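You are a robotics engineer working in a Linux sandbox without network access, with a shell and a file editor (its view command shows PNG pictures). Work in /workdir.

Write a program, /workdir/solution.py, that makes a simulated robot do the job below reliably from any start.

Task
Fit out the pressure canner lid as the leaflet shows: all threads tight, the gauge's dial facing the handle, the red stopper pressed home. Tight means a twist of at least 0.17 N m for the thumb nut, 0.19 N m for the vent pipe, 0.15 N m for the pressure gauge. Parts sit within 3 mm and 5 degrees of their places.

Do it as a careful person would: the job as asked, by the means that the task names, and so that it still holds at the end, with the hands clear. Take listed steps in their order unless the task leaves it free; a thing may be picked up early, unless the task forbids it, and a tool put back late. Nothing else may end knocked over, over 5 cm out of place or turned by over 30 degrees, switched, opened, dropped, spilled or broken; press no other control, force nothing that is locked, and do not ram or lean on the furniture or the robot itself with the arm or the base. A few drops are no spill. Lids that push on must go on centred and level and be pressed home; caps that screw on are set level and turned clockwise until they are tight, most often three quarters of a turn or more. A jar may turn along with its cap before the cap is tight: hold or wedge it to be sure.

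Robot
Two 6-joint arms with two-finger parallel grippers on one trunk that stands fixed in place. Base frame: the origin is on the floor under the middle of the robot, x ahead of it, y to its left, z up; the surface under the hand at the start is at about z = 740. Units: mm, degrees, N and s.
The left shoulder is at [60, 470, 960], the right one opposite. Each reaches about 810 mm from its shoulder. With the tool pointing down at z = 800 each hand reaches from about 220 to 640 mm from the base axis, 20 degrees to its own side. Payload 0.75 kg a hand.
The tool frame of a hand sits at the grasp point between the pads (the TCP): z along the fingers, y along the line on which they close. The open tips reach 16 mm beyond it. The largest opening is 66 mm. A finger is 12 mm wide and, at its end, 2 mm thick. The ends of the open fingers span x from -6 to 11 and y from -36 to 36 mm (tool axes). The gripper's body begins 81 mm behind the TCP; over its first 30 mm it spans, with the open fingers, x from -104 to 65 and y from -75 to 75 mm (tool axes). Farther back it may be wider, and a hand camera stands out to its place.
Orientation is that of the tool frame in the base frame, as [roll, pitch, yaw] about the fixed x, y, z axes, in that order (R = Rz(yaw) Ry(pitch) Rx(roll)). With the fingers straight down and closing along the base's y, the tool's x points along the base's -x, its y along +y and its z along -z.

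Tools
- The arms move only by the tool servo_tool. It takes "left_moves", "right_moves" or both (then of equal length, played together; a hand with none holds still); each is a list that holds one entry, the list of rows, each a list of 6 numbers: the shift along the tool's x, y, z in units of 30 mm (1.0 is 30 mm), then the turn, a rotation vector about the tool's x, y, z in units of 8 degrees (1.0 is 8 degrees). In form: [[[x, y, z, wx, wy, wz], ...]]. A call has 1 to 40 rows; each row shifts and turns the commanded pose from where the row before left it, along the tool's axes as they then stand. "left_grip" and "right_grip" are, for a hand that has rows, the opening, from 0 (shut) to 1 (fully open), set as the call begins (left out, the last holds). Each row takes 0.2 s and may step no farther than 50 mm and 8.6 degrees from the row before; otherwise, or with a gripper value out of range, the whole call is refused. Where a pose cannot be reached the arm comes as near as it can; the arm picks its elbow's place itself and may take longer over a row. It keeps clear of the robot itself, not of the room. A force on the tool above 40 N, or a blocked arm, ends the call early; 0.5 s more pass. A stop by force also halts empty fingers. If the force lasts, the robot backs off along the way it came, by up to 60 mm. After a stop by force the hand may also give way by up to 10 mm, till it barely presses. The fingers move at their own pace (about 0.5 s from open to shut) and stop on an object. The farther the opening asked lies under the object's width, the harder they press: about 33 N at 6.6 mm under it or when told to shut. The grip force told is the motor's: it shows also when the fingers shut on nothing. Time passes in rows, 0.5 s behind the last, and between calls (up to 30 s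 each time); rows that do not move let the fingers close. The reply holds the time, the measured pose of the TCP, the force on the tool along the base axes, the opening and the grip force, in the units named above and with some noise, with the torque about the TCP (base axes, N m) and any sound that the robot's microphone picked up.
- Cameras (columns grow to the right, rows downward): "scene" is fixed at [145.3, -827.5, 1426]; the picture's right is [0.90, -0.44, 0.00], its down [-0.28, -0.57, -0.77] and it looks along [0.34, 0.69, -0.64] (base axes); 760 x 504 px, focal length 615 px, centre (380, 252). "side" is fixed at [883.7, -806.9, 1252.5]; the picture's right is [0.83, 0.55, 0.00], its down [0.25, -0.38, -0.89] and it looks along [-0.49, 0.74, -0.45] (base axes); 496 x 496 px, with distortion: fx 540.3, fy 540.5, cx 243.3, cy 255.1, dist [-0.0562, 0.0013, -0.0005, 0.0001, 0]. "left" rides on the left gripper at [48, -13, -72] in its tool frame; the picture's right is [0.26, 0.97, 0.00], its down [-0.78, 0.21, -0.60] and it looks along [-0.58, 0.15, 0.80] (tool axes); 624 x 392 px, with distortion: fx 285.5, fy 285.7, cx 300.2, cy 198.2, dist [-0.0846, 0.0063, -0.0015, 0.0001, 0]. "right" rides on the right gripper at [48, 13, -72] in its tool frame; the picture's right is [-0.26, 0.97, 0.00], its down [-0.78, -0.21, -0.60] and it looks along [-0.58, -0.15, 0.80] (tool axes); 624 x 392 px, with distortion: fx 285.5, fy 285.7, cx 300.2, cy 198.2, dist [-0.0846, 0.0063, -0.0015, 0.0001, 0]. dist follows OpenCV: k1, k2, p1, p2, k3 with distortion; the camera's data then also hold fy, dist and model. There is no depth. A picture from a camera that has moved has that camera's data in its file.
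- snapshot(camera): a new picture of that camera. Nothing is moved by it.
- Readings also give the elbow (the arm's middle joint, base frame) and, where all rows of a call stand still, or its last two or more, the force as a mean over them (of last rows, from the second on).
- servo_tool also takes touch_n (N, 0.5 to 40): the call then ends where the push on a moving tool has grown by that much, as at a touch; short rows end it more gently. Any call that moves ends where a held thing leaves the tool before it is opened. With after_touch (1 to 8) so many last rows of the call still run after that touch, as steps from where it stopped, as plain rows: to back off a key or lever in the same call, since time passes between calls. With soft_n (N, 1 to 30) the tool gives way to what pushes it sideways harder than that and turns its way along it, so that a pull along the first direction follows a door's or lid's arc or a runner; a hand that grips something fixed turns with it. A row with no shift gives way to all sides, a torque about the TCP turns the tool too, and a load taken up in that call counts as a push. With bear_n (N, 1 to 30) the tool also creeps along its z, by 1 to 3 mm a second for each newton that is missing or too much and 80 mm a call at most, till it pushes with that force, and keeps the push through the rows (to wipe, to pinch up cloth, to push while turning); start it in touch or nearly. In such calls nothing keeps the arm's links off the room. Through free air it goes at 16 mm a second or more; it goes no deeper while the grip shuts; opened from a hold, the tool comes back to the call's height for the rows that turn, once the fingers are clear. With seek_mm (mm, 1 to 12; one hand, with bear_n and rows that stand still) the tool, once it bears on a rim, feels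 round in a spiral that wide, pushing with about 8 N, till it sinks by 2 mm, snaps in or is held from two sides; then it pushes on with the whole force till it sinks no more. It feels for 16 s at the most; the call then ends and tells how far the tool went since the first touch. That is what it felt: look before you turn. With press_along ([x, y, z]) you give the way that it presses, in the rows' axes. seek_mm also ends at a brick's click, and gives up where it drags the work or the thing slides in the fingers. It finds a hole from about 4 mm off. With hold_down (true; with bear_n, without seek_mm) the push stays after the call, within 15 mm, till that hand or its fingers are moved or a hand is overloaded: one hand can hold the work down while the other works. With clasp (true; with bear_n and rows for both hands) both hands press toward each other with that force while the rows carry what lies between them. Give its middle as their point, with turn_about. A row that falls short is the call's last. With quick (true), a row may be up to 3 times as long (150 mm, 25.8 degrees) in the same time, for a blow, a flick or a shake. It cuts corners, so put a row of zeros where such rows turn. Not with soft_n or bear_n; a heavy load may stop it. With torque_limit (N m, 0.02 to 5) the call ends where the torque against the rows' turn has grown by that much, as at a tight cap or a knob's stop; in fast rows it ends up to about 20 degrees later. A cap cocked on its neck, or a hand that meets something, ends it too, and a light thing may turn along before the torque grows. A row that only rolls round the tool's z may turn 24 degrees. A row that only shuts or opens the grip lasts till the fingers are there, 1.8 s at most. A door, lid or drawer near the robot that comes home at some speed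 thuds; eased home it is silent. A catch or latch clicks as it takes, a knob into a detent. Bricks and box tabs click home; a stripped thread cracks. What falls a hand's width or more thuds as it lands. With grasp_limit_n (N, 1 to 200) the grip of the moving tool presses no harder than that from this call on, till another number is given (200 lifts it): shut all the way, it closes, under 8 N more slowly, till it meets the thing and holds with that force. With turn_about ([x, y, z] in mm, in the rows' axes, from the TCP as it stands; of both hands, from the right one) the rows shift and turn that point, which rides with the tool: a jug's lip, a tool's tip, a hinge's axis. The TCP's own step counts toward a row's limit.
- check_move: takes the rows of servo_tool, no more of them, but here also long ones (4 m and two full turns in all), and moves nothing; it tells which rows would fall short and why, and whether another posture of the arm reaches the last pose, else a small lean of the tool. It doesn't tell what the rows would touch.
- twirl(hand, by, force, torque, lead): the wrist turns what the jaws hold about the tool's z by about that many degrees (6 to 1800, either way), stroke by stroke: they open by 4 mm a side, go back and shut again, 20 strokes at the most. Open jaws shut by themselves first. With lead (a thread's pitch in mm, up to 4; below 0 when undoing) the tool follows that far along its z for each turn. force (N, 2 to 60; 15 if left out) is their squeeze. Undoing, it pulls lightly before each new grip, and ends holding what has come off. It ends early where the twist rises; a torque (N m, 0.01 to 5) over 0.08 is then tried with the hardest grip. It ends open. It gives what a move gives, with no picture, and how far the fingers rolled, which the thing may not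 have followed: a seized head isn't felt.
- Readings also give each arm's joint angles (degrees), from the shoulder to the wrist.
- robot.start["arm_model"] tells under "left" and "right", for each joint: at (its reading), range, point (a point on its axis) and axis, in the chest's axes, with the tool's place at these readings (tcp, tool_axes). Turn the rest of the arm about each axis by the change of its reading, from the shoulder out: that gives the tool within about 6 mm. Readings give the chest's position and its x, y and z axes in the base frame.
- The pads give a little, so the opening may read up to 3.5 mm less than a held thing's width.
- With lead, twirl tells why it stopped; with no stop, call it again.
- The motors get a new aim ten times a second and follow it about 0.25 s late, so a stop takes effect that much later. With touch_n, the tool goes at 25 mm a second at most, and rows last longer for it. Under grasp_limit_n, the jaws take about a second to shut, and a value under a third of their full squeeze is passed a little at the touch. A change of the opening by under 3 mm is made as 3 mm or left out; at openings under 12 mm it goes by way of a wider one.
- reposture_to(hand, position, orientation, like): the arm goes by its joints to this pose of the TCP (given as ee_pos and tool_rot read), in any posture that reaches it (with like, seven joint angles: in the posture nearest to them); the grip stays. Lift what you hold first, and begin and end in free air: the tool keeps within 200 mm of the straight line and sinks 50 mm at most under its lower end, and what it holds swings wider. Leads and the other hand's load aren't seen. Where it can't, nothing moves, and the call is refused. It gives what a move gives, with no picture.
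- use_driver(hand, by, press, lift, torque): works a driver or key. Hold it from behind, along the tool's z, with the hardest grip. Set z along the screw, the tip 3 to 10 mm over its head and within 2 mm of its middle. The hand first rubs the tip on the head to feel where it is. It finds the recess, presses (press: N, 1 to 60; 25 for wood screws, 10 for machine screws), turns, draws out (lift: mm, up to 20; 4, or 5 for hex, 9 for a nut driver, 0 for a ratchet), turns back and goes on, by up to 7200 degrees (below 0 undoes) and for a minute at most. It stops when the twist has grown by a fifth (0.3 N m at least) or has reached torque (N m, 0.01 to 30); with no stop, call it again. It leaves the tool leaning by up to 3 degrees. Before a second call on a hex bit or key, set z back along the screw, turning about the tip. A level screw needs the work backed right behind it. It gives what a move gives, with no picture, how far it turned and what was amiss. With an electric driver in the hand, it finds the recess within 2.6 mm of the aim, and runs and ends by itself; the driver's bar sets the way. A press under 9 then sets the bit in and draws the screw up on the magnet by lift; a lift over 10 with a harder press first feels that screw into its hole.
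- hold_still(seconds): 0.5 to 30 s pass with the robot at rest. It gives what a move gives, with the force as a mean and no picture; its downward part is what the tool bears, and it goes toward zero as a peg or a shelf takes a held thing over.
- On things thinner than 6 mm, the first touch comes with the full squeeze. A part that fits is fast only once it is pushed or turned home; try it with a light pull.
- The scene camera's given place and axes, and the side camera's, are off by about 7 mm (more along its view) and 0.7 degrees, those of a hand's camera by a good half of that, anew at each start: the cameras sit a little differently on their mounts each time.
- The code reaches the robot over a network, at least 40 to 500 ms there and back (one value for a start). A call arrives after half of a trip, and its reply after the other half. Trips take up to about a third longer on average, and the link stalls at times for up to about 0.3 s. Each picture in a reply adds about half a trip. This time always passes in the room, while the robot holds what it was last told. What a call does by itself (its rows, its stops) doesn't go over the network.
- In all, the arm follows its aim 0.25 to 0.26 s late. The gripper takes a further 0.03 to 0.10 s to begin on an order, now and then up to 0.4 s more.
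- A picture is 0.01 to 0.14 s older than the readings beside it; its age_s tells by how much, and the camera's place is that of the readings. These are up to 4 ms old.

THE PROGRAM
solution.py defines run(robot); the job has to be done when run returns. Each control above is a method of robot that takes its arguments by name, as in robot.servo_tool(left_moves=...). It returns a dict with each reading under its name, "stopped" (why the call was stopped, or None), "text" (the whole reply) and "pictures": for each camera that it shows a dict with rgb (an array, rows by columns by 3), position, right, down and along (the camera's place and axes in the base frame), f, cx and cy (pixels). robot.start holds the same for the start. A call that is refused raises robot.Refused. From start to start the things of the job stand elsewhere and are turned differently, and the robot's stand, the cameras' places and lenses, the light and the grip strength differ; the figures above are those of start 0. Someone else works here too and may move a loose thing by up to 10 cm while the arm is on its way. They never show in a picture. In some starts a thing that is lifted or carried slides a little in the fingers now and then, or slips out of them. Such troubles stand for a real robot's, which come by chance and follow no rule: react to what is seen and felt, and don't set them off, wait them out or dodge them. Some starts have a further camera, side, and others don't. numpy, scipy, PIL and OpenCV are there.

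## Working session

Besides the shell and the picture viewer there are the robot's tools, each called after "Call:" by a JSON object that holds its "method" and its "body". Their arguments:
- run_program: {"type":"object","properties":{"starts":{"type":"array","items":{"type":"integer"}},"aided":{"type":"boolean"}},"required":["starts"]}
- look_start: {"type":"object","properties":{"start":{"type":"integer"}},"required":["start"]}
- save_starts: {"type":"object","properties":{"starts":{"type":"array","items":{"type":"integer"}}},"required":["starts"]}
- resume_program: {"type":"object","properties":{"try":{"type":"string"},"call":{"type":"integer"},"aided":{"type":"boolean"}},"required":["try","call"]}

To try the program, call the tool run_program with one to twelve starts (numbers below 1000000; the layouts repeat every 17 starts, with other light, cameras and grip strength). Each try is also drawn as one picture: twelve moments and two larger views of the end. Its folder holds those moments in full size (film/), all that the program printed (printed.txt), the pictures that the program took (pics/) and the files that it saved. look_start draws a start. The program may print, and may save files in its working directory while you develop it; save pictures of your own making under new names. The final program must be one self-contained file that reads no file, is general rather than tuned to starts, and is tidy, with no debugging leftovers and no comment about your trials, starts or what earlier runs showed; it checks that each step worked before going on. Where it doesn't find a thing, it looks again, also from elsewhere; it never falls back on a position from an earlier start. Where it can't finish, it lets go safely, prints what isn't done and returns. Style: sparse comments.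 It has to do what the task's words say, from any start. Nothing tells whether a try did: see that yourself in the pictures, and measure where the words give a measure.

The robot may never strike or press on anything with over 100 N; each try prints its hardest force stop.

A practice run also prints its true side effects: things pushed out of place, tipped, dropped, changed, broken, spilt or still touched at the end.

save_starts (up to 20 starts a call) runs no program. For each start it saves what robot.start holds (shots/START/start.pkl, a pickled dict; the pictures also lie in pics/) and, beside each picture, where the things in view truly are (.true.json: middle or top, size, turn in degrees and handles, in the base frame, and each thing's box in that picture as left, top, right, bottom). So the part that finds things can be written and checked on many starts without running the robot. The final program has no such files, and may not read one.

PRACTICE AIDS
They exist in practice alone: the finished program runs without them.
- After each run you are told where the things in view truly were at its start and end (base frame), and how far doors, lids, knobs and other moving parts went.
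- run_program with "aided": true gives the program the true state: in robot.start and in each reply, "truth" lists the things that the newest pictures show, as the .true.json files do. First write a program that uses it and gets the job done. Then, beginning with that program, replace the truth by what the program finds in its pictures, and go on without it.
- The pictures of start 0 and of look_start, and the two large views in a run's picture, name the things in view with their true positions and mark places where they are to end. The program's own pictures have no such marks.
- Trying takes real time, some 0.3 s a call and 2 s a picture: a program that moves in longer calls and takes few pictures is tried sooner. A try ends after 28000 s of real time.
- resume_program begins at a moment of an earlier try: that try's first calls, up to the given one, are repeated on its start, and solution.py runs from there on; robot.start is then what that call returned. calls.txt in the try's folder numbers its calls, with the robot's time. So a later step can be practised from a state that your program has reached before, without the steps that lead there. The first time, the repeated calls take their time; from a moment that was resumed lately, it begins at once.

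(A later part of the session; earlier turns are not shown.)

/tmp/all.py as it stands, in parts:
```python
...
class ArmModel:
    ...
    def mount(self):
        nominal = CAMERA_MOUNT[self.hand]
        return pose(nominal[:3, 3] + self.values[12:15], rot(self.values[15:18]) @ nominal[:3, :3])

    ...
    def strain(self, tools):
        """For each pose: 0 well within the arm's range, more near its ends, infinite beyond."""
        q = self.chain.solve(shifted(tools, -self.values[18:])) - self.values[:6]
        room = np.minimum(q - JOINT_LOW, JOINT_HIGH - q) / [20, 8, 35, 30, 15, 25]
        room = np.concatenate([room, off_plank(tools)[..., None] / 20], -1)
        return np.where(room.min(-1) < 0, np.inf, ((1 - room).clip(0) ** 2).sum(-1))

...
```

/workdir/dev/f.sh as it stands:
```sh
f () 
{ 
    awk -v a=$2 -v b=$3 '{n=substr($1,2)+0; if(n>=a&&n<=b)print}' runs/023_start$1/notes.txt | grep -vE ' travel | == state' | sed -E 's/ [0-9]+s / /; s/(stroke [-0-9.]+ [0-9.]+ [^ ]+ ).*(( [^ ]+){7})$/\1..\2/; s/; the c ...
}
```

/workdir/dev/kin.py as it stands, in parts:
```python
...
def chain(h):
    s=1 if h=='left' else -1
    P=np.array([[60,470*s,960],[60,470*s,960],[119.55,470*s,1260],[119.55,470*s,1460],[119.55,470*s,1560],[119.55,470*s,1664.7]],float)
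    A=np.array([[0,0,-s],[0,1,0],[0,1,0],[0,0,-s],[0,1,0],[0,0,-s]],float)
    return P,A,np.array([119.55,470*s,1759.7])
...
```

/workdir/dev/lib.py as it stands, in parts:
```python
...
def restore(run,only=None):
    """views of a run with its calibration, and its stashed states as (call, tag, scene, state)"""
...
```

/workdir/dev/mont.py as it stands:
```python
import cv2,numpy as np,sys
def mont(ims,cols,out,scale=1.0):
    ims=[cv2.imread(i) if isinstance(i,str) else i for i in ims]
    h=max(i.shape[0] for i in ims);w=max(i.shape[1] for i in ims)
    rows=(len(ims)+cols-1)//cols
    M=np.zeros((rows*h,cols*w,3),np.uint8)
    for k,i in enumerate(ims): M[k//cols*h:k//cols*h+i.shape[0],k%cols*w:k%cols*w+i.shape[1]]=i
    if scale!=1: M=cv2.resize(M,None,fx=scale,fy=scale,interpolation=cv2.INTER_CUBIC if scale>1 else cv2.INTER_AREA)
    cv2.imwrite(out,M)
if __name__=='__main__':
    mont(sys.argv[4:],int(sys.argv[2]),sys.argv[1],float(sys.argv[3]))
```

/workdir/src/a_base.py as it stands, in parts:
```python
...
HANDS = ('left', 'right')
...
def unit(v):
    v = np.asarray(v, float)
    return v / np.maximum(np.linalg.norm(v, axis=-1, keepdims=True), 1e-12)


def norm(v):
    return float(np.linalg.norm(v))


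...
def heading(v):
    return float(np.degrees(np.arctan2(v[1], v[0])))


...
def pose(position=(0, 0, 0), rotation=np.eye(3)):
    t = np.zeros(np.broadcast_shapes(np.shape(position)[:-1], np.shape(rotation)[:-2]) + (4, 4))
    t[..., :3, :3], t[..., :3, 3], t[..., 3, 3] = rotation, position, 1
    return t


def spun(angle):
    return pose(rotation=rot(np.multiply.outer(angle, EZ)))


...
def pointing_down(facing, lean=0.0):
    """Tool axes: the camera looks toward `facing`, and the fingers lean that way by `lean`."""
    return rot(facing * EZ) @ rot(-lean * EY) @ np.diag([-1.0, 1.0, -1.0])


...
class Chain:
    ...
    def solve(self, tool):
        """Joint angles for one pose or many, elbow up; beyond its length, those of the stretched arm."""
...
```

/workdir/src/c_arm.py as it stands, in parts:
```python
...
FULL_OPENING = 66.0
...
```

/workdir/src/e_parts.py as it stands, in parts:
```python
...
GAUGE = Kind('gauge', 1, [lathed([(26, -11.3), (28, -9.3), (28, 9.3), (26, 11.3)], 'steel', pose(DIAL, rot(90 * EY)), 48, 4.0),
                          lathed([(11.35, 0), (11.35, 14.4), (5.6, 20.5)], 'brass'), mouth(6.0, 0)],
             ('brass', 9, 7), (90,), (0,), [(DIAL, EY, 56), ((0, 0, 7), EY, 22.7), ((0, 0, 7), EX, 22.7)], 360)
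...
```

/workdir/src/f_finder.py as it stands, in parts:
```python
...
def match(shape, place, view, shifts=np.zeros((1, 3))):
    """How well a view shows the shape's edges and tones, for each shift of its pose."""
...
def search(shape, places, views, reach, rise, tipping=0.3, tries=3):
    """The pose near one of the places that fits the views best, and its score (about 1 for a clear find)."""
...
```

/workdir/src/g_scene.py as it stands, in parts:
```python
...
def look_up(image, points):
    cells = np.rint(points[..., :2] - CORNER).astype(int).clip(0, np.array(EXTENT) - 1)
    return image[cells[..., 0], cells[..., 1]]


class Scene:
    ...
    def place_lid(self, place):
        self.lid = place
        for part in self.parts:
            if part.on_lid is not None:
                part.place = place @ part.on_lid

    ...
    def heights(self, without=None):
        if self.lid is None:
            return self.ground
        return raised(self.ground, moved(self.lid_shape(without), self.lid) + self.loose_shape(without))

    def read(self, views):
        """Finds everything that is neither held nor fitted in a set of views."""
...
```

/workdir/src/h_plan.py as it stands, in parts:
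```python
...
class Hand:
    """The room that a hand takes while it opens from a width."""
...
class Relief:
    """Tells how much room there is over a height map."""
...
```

```bash
cd /workdir && cat > /tmp/t.py <<'E'
exec(open('/workdir/dev/lib.py').read())
V,L,mod,S=restore('023_7',lambda n:n in(1093,1096))
n,tag,sc,st=[s for s in S if s[1]=='held gauge'][0]
g=[p for p in sc.parts if p.kind is GAUGE][0]; g.arm=None; g.on_lid=pose([76,0,52.4])@spun(60.); sc.place_lid(sc.lid)
class A: pass
arms=[]
for h in HANDS:
    a=A(); a.model=mod[h]; a.chain=mod[h].chain; a.side=a.chain.side; a.q=np.array([6.6,-31.8,125.1,-1,86.7,4.2]); arms.append(a)
rel=Relief(sc.heights()); point=g.middle; print(point)
turns = np.array([pointing_down(facing, lean) for facing in range(0, 360, 20) for lean in (0, 18, 36)])
spots = np.array([[-8, 0, 60], [-25, 0, 90], [-70, 0, 110], [-130, 0, 150]])
tools = (pose(point, turns)[:, None] @ pose(-spots)).reshape(-1, 4, 4)
room=rel.room(tools, Hand(FULL_OPENING).points[::2])
for arm in arms:
    sight = (tools @ arm.model.mount())[:, :3, 3] - point
    line = point + unit(sight)[:, None] * np.arange(28, 130, 3)[:, None]
    st_=arm.model.strain(tools); bl=(line[..., 2] < look_up(rel.loose, line)).any(1)
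    c=2*st_+np.linalg.norm(sight, axis=1) / 40 + 8 * np.abs(unit(sight)[:, 2] - 0.78)+ np.abs(arm.chain.solve(tools) - arm.q).max(1) / 150+5*bl
    c=np.where(room<15,np.inf,c); print(np.isfinite(c).sum(),[(round(c[k],1),k%4,int(bl[k]),heading(sight[k])//1) for k in np.argsort(c)[:8]])
h=sc.heights(); im=np.uint8(np.clip((h-735)*2,0,255)); cv2.imwrite('/workdir/v/a.png',im[::-1,::-1][::2,::2])
E
python3 /tmp/t.py | sed 's/np.float64//g'
```

```text
[387.75  19.12 828.8 ]
122 [((4.5), np.int64(0), 0, 88.0), ((4.6), np.int64(0), 0, 68.0), ((4.8), np.int64(0), 0, 48.0), ((5.0), np.int64(0), 0, -132.0), ((5.4), np.int64(1), 0, 86.0), ((5.5), np.int64(1), 0, 66.0), ((5.8), np.int64(1), 0, 46.0), ((6.4), np.int64(0), 0, 106.0)]
94 [((4.0), np.int64(0), 0, -126.0), ((4.0), np.int64(0), 0, -106.0), ((4.9), np.int64(1), 0, -125.0), ((4.9), np.int64(1), 0, -145.0), ((4.9), np.int64(1), 0, -105.0), ((5.8), np.int64(0), 0, -105.0), ((6.0), np.int64(0), 0, -145.0), ((6.0), np.int64(0), 0, -85.0)]
```

```bash
cd /workdir && cat > dev/t40.py <<'E'
import sys,re,glob
for d in sorted(glob.glob('/workdir/runs/%s_start*'%sys.argv[1])):
    ins=None
    for l in open(d+'/notes.txt'):
        p=l.split()
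        if len(p)<3: continue
        if p[2]=='insert': ins=l; on=None; first=None
        elif p[2]=='on': on=l
        elif p[2]=='stroke':
            if first is None: first=p[3]
            if float(re.match(r'[-0-9.]+',p[-1].split(':')[1]).group())>0.25:
                b=re.findall(r'\[(.*?)\]',ins); print(d[-7:].split('t')[-1],ins.split()[0],re.search(r'insert (.*?) \[',ins).group(1)[-12:],'z',[x.split()[2] for x in b[1:-1]],'xy',b[-2].split()[:2],'F',b[-1],'on',on.split('on ')[1].strip(),'| end',*p[-2:])
E
python3 dev/t40.py 023 | tr -d "',"
```

```text
0 #188  thumb nut 0 z [0.2 -2.1 -4.6 -4.7] xy [0.1 0.2] F -2.6 -2.5 7.4 on [-0.3 -0.2 -0.2] 0.12 60.23 | end -17:0.21 -19:0.33
0 #398  thumb nut 0 z [-0.9 -0.8 -3.5 -4.7] xy [0.2 0.3] F 0.1 -1.5 5.9 on [0.6 0.5 -1.0] 0.13 -45.20 | end -6:0.26 -8:0.32
0 #726 vent pipe 2 z [0.6 -1.8 -1.9 -1.9] xy [0.1 -0.3] F -4.9 -4.7 13.2 on [-0.4 -0.3 0.9] 0.28 135.33 | end -3:0.29 -5:0.35
0 #871 gauge 1 z [-0.2 -3.5 -3.5 -3.5] xy [-0.1 0.1] F -4.1 6.1 2.5 on [-0.1 0.1 0.9] 0.53 0.20 | end 3:0.28 1:0.56
1 #229  thumb nut 0 z [2.8 1.1 -2.9 -4.3] xy [0.3 -0.1] F -4.9 -6.0 7.1 on [0.3 -0.5 0.1] 0.26 -149.88 | end -7:0.11 -12:0.36
1 #417  thumb nut 0 z [1.1 -2.3 -3.5 -3.5] xy [1.1 0.0] F 0.4 0.3 9.9 on [1.0 0.4 1.1] 0.21 15.01 | end -93:0.36 -95:0.37
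1 #765 vent pipe 2 z [1.3 -1.4 -3.7 -3.8] xy [0.8 0.2] F -1.4 -0.5 10.8 on [-0.0 0.3 0.2] 0.35 -29.78 | end -1:0.31 -3:0.34
1 #894 gauge 0 z [-0.3 -0.7 -3.0 -2.9] xy [0.6 0.4] F -9.1 15.6 4.7 on [-0.0 0.5 1.6] 0.05 0.29 | end 2:0.33 -1:0.33
11 #224  thumb nut 0 z [1.8 -2.7 -3.0 -3.7] xy [-0.0 -0.6] F -1.6 -2.2 9.2 on [-0.1 -0.1 1.2] 0.23 -134.91 | end -149:0.27 -152:0.33
11 #485  thumb nut 0 z [1.5 -0.5 -4.3 -4.7] xy [1.1 0.2] F -1.4 -0.2 8.2 on [1.1 -0.3 -0.5] 0.47 119.55 | end -115:0.33 -117:0.34
11 #774 vent pipe 0 z [0.9 -1.4 -2.9 -3.0] xy [0.1 0.5] F -3.2 -3.5 10.7 on [0.6 0.7 -0.7] 0.22 -15.13 | end -29:0.32 -31:0.44
11 #917 gauge 0 z [4.1 -2.0 -1.8 -3.2] xy [-1.3 -0.4] F -4.1 5.9 -1.4 on [-0.3 -0.1 1.1] 0.98 -0.84 | end -142:0.28 -144:0.43
11 #1238 gauge 0 z [0.8 0.5 -2.7 -2.7] xy [0.2 -0.0] F -4.1 -6.7 4.2 on [0.6 0.0 1.0] 0.12 143.19 | end 9:0.25 7:0.33
11 #1559 gauge 0 z [1.5 -1.4 -3.4 -3.4] xy [-0.1 0.9] F -2.2 -2.5 7.7 on [0.0 0.2 1.5] 0.16 -5.01 | end 8:0.34 6:0.32
3 #203  thumb nut 0 z [0.2 0.0 -3.3 -4.7] xy [0.4 -0.1] F -7.4 9.2 5.3 on [0.4 0.1 -0.5] 0.16 -150.20 | end -15:0.20 -17:0.31
5 #214  thumb nut 0 z [2.3 -0.3 -3.2 -5.6] xy [-0.2 0.3] F 1.4 -2.7 10.1 on [-0.6 -0.2 -1.4] 0.39 -90.12 | end -17:0.26 -20:0.33
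5 #526  thumb nut 0 z [0.5 -1.7 -2.8 -4.5] xy [-0.3 -0.1] F -0.8 0.1 10.3 on [-0.9 0.6 -0.3] 0.32 45.36 | end 2:0.28 -0:0.36
5 #783 vent pipe 0 z [0.4 -2.1 -2.2 -2.2] xy [0.3 -0.4] F -5.7 -10.1 11.0 on [0.5 -0.8 0.9] 0.28 30.58 | end -13:0.28 -15:0.33
5 #922 gauge 0 z [0.2 -2.1 -3.3 -3.4] xy [0.9 0.4] F 4.2 -5.3 11.0 on [0.7 -0.4 0.6] 0.62 -0.55 | end 25:0.11 16:0.29
5 #1463 gauge 0 z [0.3 -1.7 -2.7 -2.9] xy [-0.5 0.6] F 4.0 -2.5 13.5 on [0.0 0.0 1.0] 0.33 -15.97 | end 6:0.25 4:0.30
5 #2074 gauge 0 z [1.1 -2.3 -2.2 -2.5] xy [-0.1 0.1] F 4.0 3.9 12.6 on [-0.4 -0.3 1.1] 0.36 -3.96 | end 7:0.30 4:0.32
7 #158  thumb nut 0 z [0.2 -0.3 -1.2 -3.7] xy [0.1 -0.7] F -3.0 3.1 9.2 on [-0.4 -0.3 -0.1] 0.45 74.81 | end 1:0.17 -0:0.32
7 #363  thumb nut 0 z [1.6 -2.2 -4.2 -4.3] xy [0.2 -0.1] F 5.9 -11.1 11.1 on [-0.0 0.0 -0.1] 0.44 75.00 | end -8:0.26 -10:0.32
7 #639 vent pipe 0 z [1.8 -1.4 -2.9 -3.0] xy [-0.0 0.0] F 0.7 0.5 9.5 on [0.0 0.2 0.2] 0.11 -90.35 | end 12:0.32 10:0.46
7 #772 gauge 0 z [1.8 -3.9 -3.8 -3.6] xy [0.8 0.4] F -1.9 5.9 0.4 on [0.0 -0.5 0.5] 0.45 0.64 | end -1:0.24 -4:0.35
```

```bash
cd /workdir && . dev/f.sh; for s in 0 1 5 11 7; do grep -E ' insert | on \[|EXAMINE| press |down ' runs/023_start$s/notes.txt | python3 -c "
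import sys,re
L=sys.stdin.read().split('\n')
for i,l in enumerate(L):
    p=l.split()
    if len(p)<3: continue
    if p[2]=='insert' and (L[i+1].split()[2]=='insert'):
        b=re.findall(r'\[(.*?)\]',l); print($s,'FAIL',p[0],re.search(r'insert (.*?) \[',l).group(1),b[0],'->',b[-2],'F',b[-1])
"; done; for s in 0 1 5 11; do echo == $s; grep -E 'EXAMINE' runs/023_start$s/notes.txt | grep -v gauge\ 0 | sed -E 's/^#[0-9]+ [0-9]+s EXAMINE //; s/ [-0-9.]+$//; s/(washer of the|weight ring|thumb nut)//' | tr '\n' ';'; echo; grep -E ' press ' runs/023_start$s/notes.txt | tail -2| cut -c1-90; done; echo; grep -hE ' on \[' -B1 runs/023_start*/notes.txt | grep ' lid ' | awk '{print $4}' | sort | head -12 | tr '\n' ' '
```

```text
0 FAIL #709 vent pipe 0 0.9 -0.9 4.2 -> 1.6 -2.4 0.9 F 1.7 1.0 15.7
0 FAIL #719 vent pipe 1 -0.2 -1.2 3.3 -> 0.5 -1.7 0.0 F -3.2 -2.8 12.5
0 FAIL #861 gauge 0 0.5 -0.2 4.7 -> -1.9 -1.0 0.3 F -5.1 8.5 6.4
1 FAIL #591 washer of the vent 0 -0.4 0.0 3.1 -> 0.4 -1.2 -1.3 F 1.6 -0.2 14.3
1 FAIL #601 washer of the vent 1 0.9 0.1 3.1 -> 0.3 -0.9 -1.9 F -2.0 7.3 13.9
1 FAIL #748 vent pipe 0 1.4 -0.8 3.9 -> 3.0 -1.4 -0.7 F 0.3 0.7 16.2
1 FAIL #758 vent pipe 1 1.0 -1.6 3.4 -> 1.6 -2.1 -0.7 F -2.4 -4.8 13.4
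5 FAIL #130 handle 0 -0.5 1.2 3.7 -> -1.7 1.1 -1.5 F -6.8 -4.8 12.2
5 FAIL #2228 stopper 0 0.3 1.3 2.7 -> 0.7 0.2 -1.6 F -0.5 0.3 12.7
11 FAIL #701 washer of the vent 0 1.2 -0.2 2.4 -> -1.7 -0.9 -3.3 F -8.9 16.1 8.1
7 FAIL #526 washer of the vent 0 0.4 -0.4 3.6 -> 0.1 -3.0 -0.1 F -2.3 -0.3 17.1
== 0
handle 1.16 [0.1 -0.3 0.0] 0.29; vent 1.56 [0.4 -0.6 0.3] 0.69; gauge 1.44 [-0.3 0.6 0.4] 0.64;gauge 1.09 [-0.1 -0.8 0.1] 0.99;stopper 1.57 [-0.4 -0.0 1.6] 0.88;stopper 1.58 [-0.1 -0.0 1.7] 0.51;regulator 1.08 [0.2 0.3 0.6] 0.30;first  1.31 [-0.3 -0.2 0.2] 1.29;second  1.14 [-0.4 -0.1 0.4] 0.92;
#1149 1882s press 30 [-1.2 -2.6 2.5] [4.6 6.4 33.4]
#1150 1883s press 32 [-1.2 -2.5 2.5] [4.8 6.4 35.3]
== 1
handle 1.18 [0.4 0.2 0.0] 0.35;first  1.52 [-0.3 0.0 -0.2] 1.23; vent 1.51 [-0.1 0.6 0.2] 0.21; gauge 1.40 [-0.9 -0.5 0.7] 0.88;gauge 1.01 [-0.1 0.2 0.6] 0.67;stopper 1.51 [-0.1 -0.3 1.6] 0.85;stopper 1.49 [0.2 -0.0 0.5] 1.08;regulator 0.87 [-0.1 -0.1 0.5] 0.47;first  1.44 [0.6 -0.1 0.3] 0.05;second  1.12 [-0.2 0.0 0.5] 0.44;
#1089 1680s press 10 [0.7 -0.4 -0.3] [0.1 0.3 16.4]
#1090 1681s press 15 [0.3 -0.6 -1.3] [1.7 1.9 23.6]
== 5
handle 1.31 [0.2 0.2 0.3] 0.10; gauge 1.43 [-0.9 -0.1 0.6] 0.96; vent 1.43 [0.2 -0.9 0.2] 0.45;gauge 1.03 [-0.1 0.0 0.1] 0.15;gauge 1.07 [-0.0 0.0 0.1] 0.15;gauge 1.00 [0.4 -0.2 0.5] 0.40;stopper 1.51 [0.6 -0.5 1.7] 0.65;stopper 1.53 [-0.1 0.0 0.9] 0.44;regulator 1.03 [-0.3 -0.6 1.0] 0.28;first  1.22 [-0.1 -0.3 1.0] 0.46;second  1.12 [-0.3 0.1 1.1] 0.57;
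#2261 3427s press 15 [0.2 0.7 -0.6] [4.6 9.8 19.9]
#2262 3428s press 19 [0.5 0.7 -1.5] [0.7 3.0 20.9]
== 11
handle 1.26 [0.7 0.7 0.1] 1.20;second  1.44 [0.0 -0.1 -0.1] 1.12;first  1.32 [0.3 0.5 0.6] 0.79; gauge 1.41 [0.1 0.3 0.7] 0.32; vent 1.36 [-0.1 -0.2 0.3] 0.86;gauge 1.09 [-0.3 -0.2 0.1] 0.50;gauge 1.04 [-0.3 0.2 0.2] 0.39;stopper 1.37 [-0.1 0.2 2.0] 0.65;stopper 1.30 [0.0 -0.5 1.3] 0.55;regulator 0.95 [-0.3 0.1 1.1] 0.55;first  1.21 [0.3 -0.4 1.1] 1.02;second  1.04 [0.4 -0.2 0.4] 3.40;
#1827 2875s press 5 [1.3 -1.1 0.4] [4.9 3.3 11.1]
#1828 2876s press 10 [1.0 -1.6 -0.3] [3.8 3.7 13.4]

0.54 0.59 0.60 0.60 0.61 0.61 0.62 0.62 0.62 0.62 0.63 0.63 
```

```bash
cd /workdir && . dev/f.sh; for s in 1 0 5 11 7 3; do echo == $s; grep -E ' stage | drag |TROUBLE.*(blocked|reach)' runs/023_start$s/notes.txt | awk '$3!="stage" || $5!=$6' | sed -E 's/ [0-9]+s / /; s/; the commanded.*//' | cut -c1-80 | tr '\n' '|'; echo; done; f 1 1222 1275 | grep -vE 'shut' | cut -c1-100
```

```text
== 1
#622 stage 97 30.94 22.79 [-60.0 0.0] 90.00|#628 drag right -4.00 16 16 0.00|#1223 drag right -4.00 16 16 0.00|#1233 TROUBLE stopped in row 5 (right hand): the arm was blocked|#1246 drag right -4.00 13 13 0.00|
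== 0
#321 stage 37 106.90 55.28 [-30.0 -20.0] -0.00|#327 drag right -3.91 4 4 0.00|#582 stage 145 95.21 30.83 [-90.0 20.0] 120.00|#588 drag right -4.00 20 20 0.00|#611 TROUBLE stopped in row 3 (right hand): the arm was blocked|#1011 stage 145 66.24 6.80 [-90.0 20.0] -150.00|#1017 drag right -4.00 13 13 0.00|#1044 drag right -4.00 2 2 0.00|#1060 drag right -4.00 2 2 0.00|#1076 drag right -4.00 2 2 0.00|#1291 drag right -3.97 23 23 0.00|#1301 TROUBLE stopped in row 5 (right hand): the arm was blocked|#1314 drag right -3.96 20 20 0.00|
== 5
#152 stage 193 35.91 27.58 [-90.0 40.0] -150.00|#160 drag right -3.94 25 25 0.00|#180 TROUBLE stopped in row 10 (right hand): the arm was blocked|#348 stage 229 35.36 24.91 [-90.0 40.0] 120.00|#354 drag right -3.99 18 18 0.00|#390 drag right -4.00 7 7 0.00|#419 drag right -4.00 3 3 0.00|#440 drag right -4.00 3 3 0.00|#461 drag right -4.00 3 3 0.00|#482 drag right -4.00 3 3 0.00|#1894 stage 157 24.57 15.10 [-90.0 20.0] 60.00|#1902 drag right -4.00 12 12 0.00|#1933 drag right -4.00 2 2 0.00|#1953 drag right -4.00 3 3 0.00|#1975 drag right -4.00 2 2 0.00|#1995 drag right -4.00 2 2 0.00|#2015 drag right -4.00 2 2 0.00|#2399 drag right -3.90 13 13 0.00|#2408 TROUBLE stopped in row 7 (right hand): the arm was blocked|#2421 drag right -3.90 13 13 0.00|#2432 TROUBLE stopped in row 5 (right hand): the arm was blocked|#2449 drag right -3.90 10 10 0.00|
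== 11
#371 stage 121 96.82 41.64 [-120.0 20.0] 90.00|#377 drag right -3.77 20 20 0.00|#1960 drag right -3.81 25 25 0.00|#1976 TROUBLE a pose is beyond the reach of the right arm|#1992 drag right -3.75 14 14 15.00|
== 7
#299 stage 109 41.63 32.47 [-90.0 0.0] -0.00|#307 drag left -3.99 8 8 0.00|#1870 drag left -3.95 9 9 0.00|
== 3
#147 stage 145 96.54 35.60 [-90.0 0.0] -0.00|#153 drag left -2.78 8 8 30.00|#1561 drag left -2.87 8 8 30.00|
#1223 lid 0.69 [-0.3 -0.2 -0.1] 0.26
#1223 drag right -4.00 16 16 0.00
#1226 lid 0.63 [-0.0 0.1 -0.1] 0.14
#1230   dragged [-0.7 0.9 0.0] 7.50 0.44 22.10
#1231   dragged [-1.7 0.7 0.0] 21.45 0.14 26.00
#1232   dragged [-1.4 2.3 0.0] 19.32 0.14 29.10
#1233 !! stopped in row 5 (right hand): the arm was blocked 
#1233 TROUBLE stopped in row 5 (right hand): the arm was blocked
#1246 lid 0.64 [-0.3 -1.7 0.2] 15.98
#1246 drag right -4.00 13 13 0.00
#1249 lid 0.69 [-0.1 0.1 -0.2] 0.23
#1255   dragged [-0.4 1.0 0.0] 7.77 0.42 22.10
#1256   dragged [-2.2 1.9 0.0] 20.93 0.15 25.70
#1257   dragged [-3.4 1.5 0.0] 14.63 0.13 28.60
#1258   dragged [-4.1 0.9 0.0] 5.42 0.36 28.90
#1259   dragged [-4.2 1.2 0.0] 3.27 0.30 29.40
#1260   dragged [-4.3 1.1 0.0] 3.11 0.36 29.40
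#1261   dragged [-0.1 0.1 0.0] 0.67 0.10 29.40
#1262   dragged [21.7 -11.2 0.0] -21.77 2.83 24.40
#1263   dragged [8.9 -8.3 0.0] -20.43 1.35 21.30
#1264   dragged [16.8 -10.9 0.0] -1.20 1.19 22.10
#1265   dragged [2.5 -11.0 0.0] -1.26 1.38 22.10
#1266   dragged [2.3 -4.2 0.0] -1.27 0.50 21.60
```

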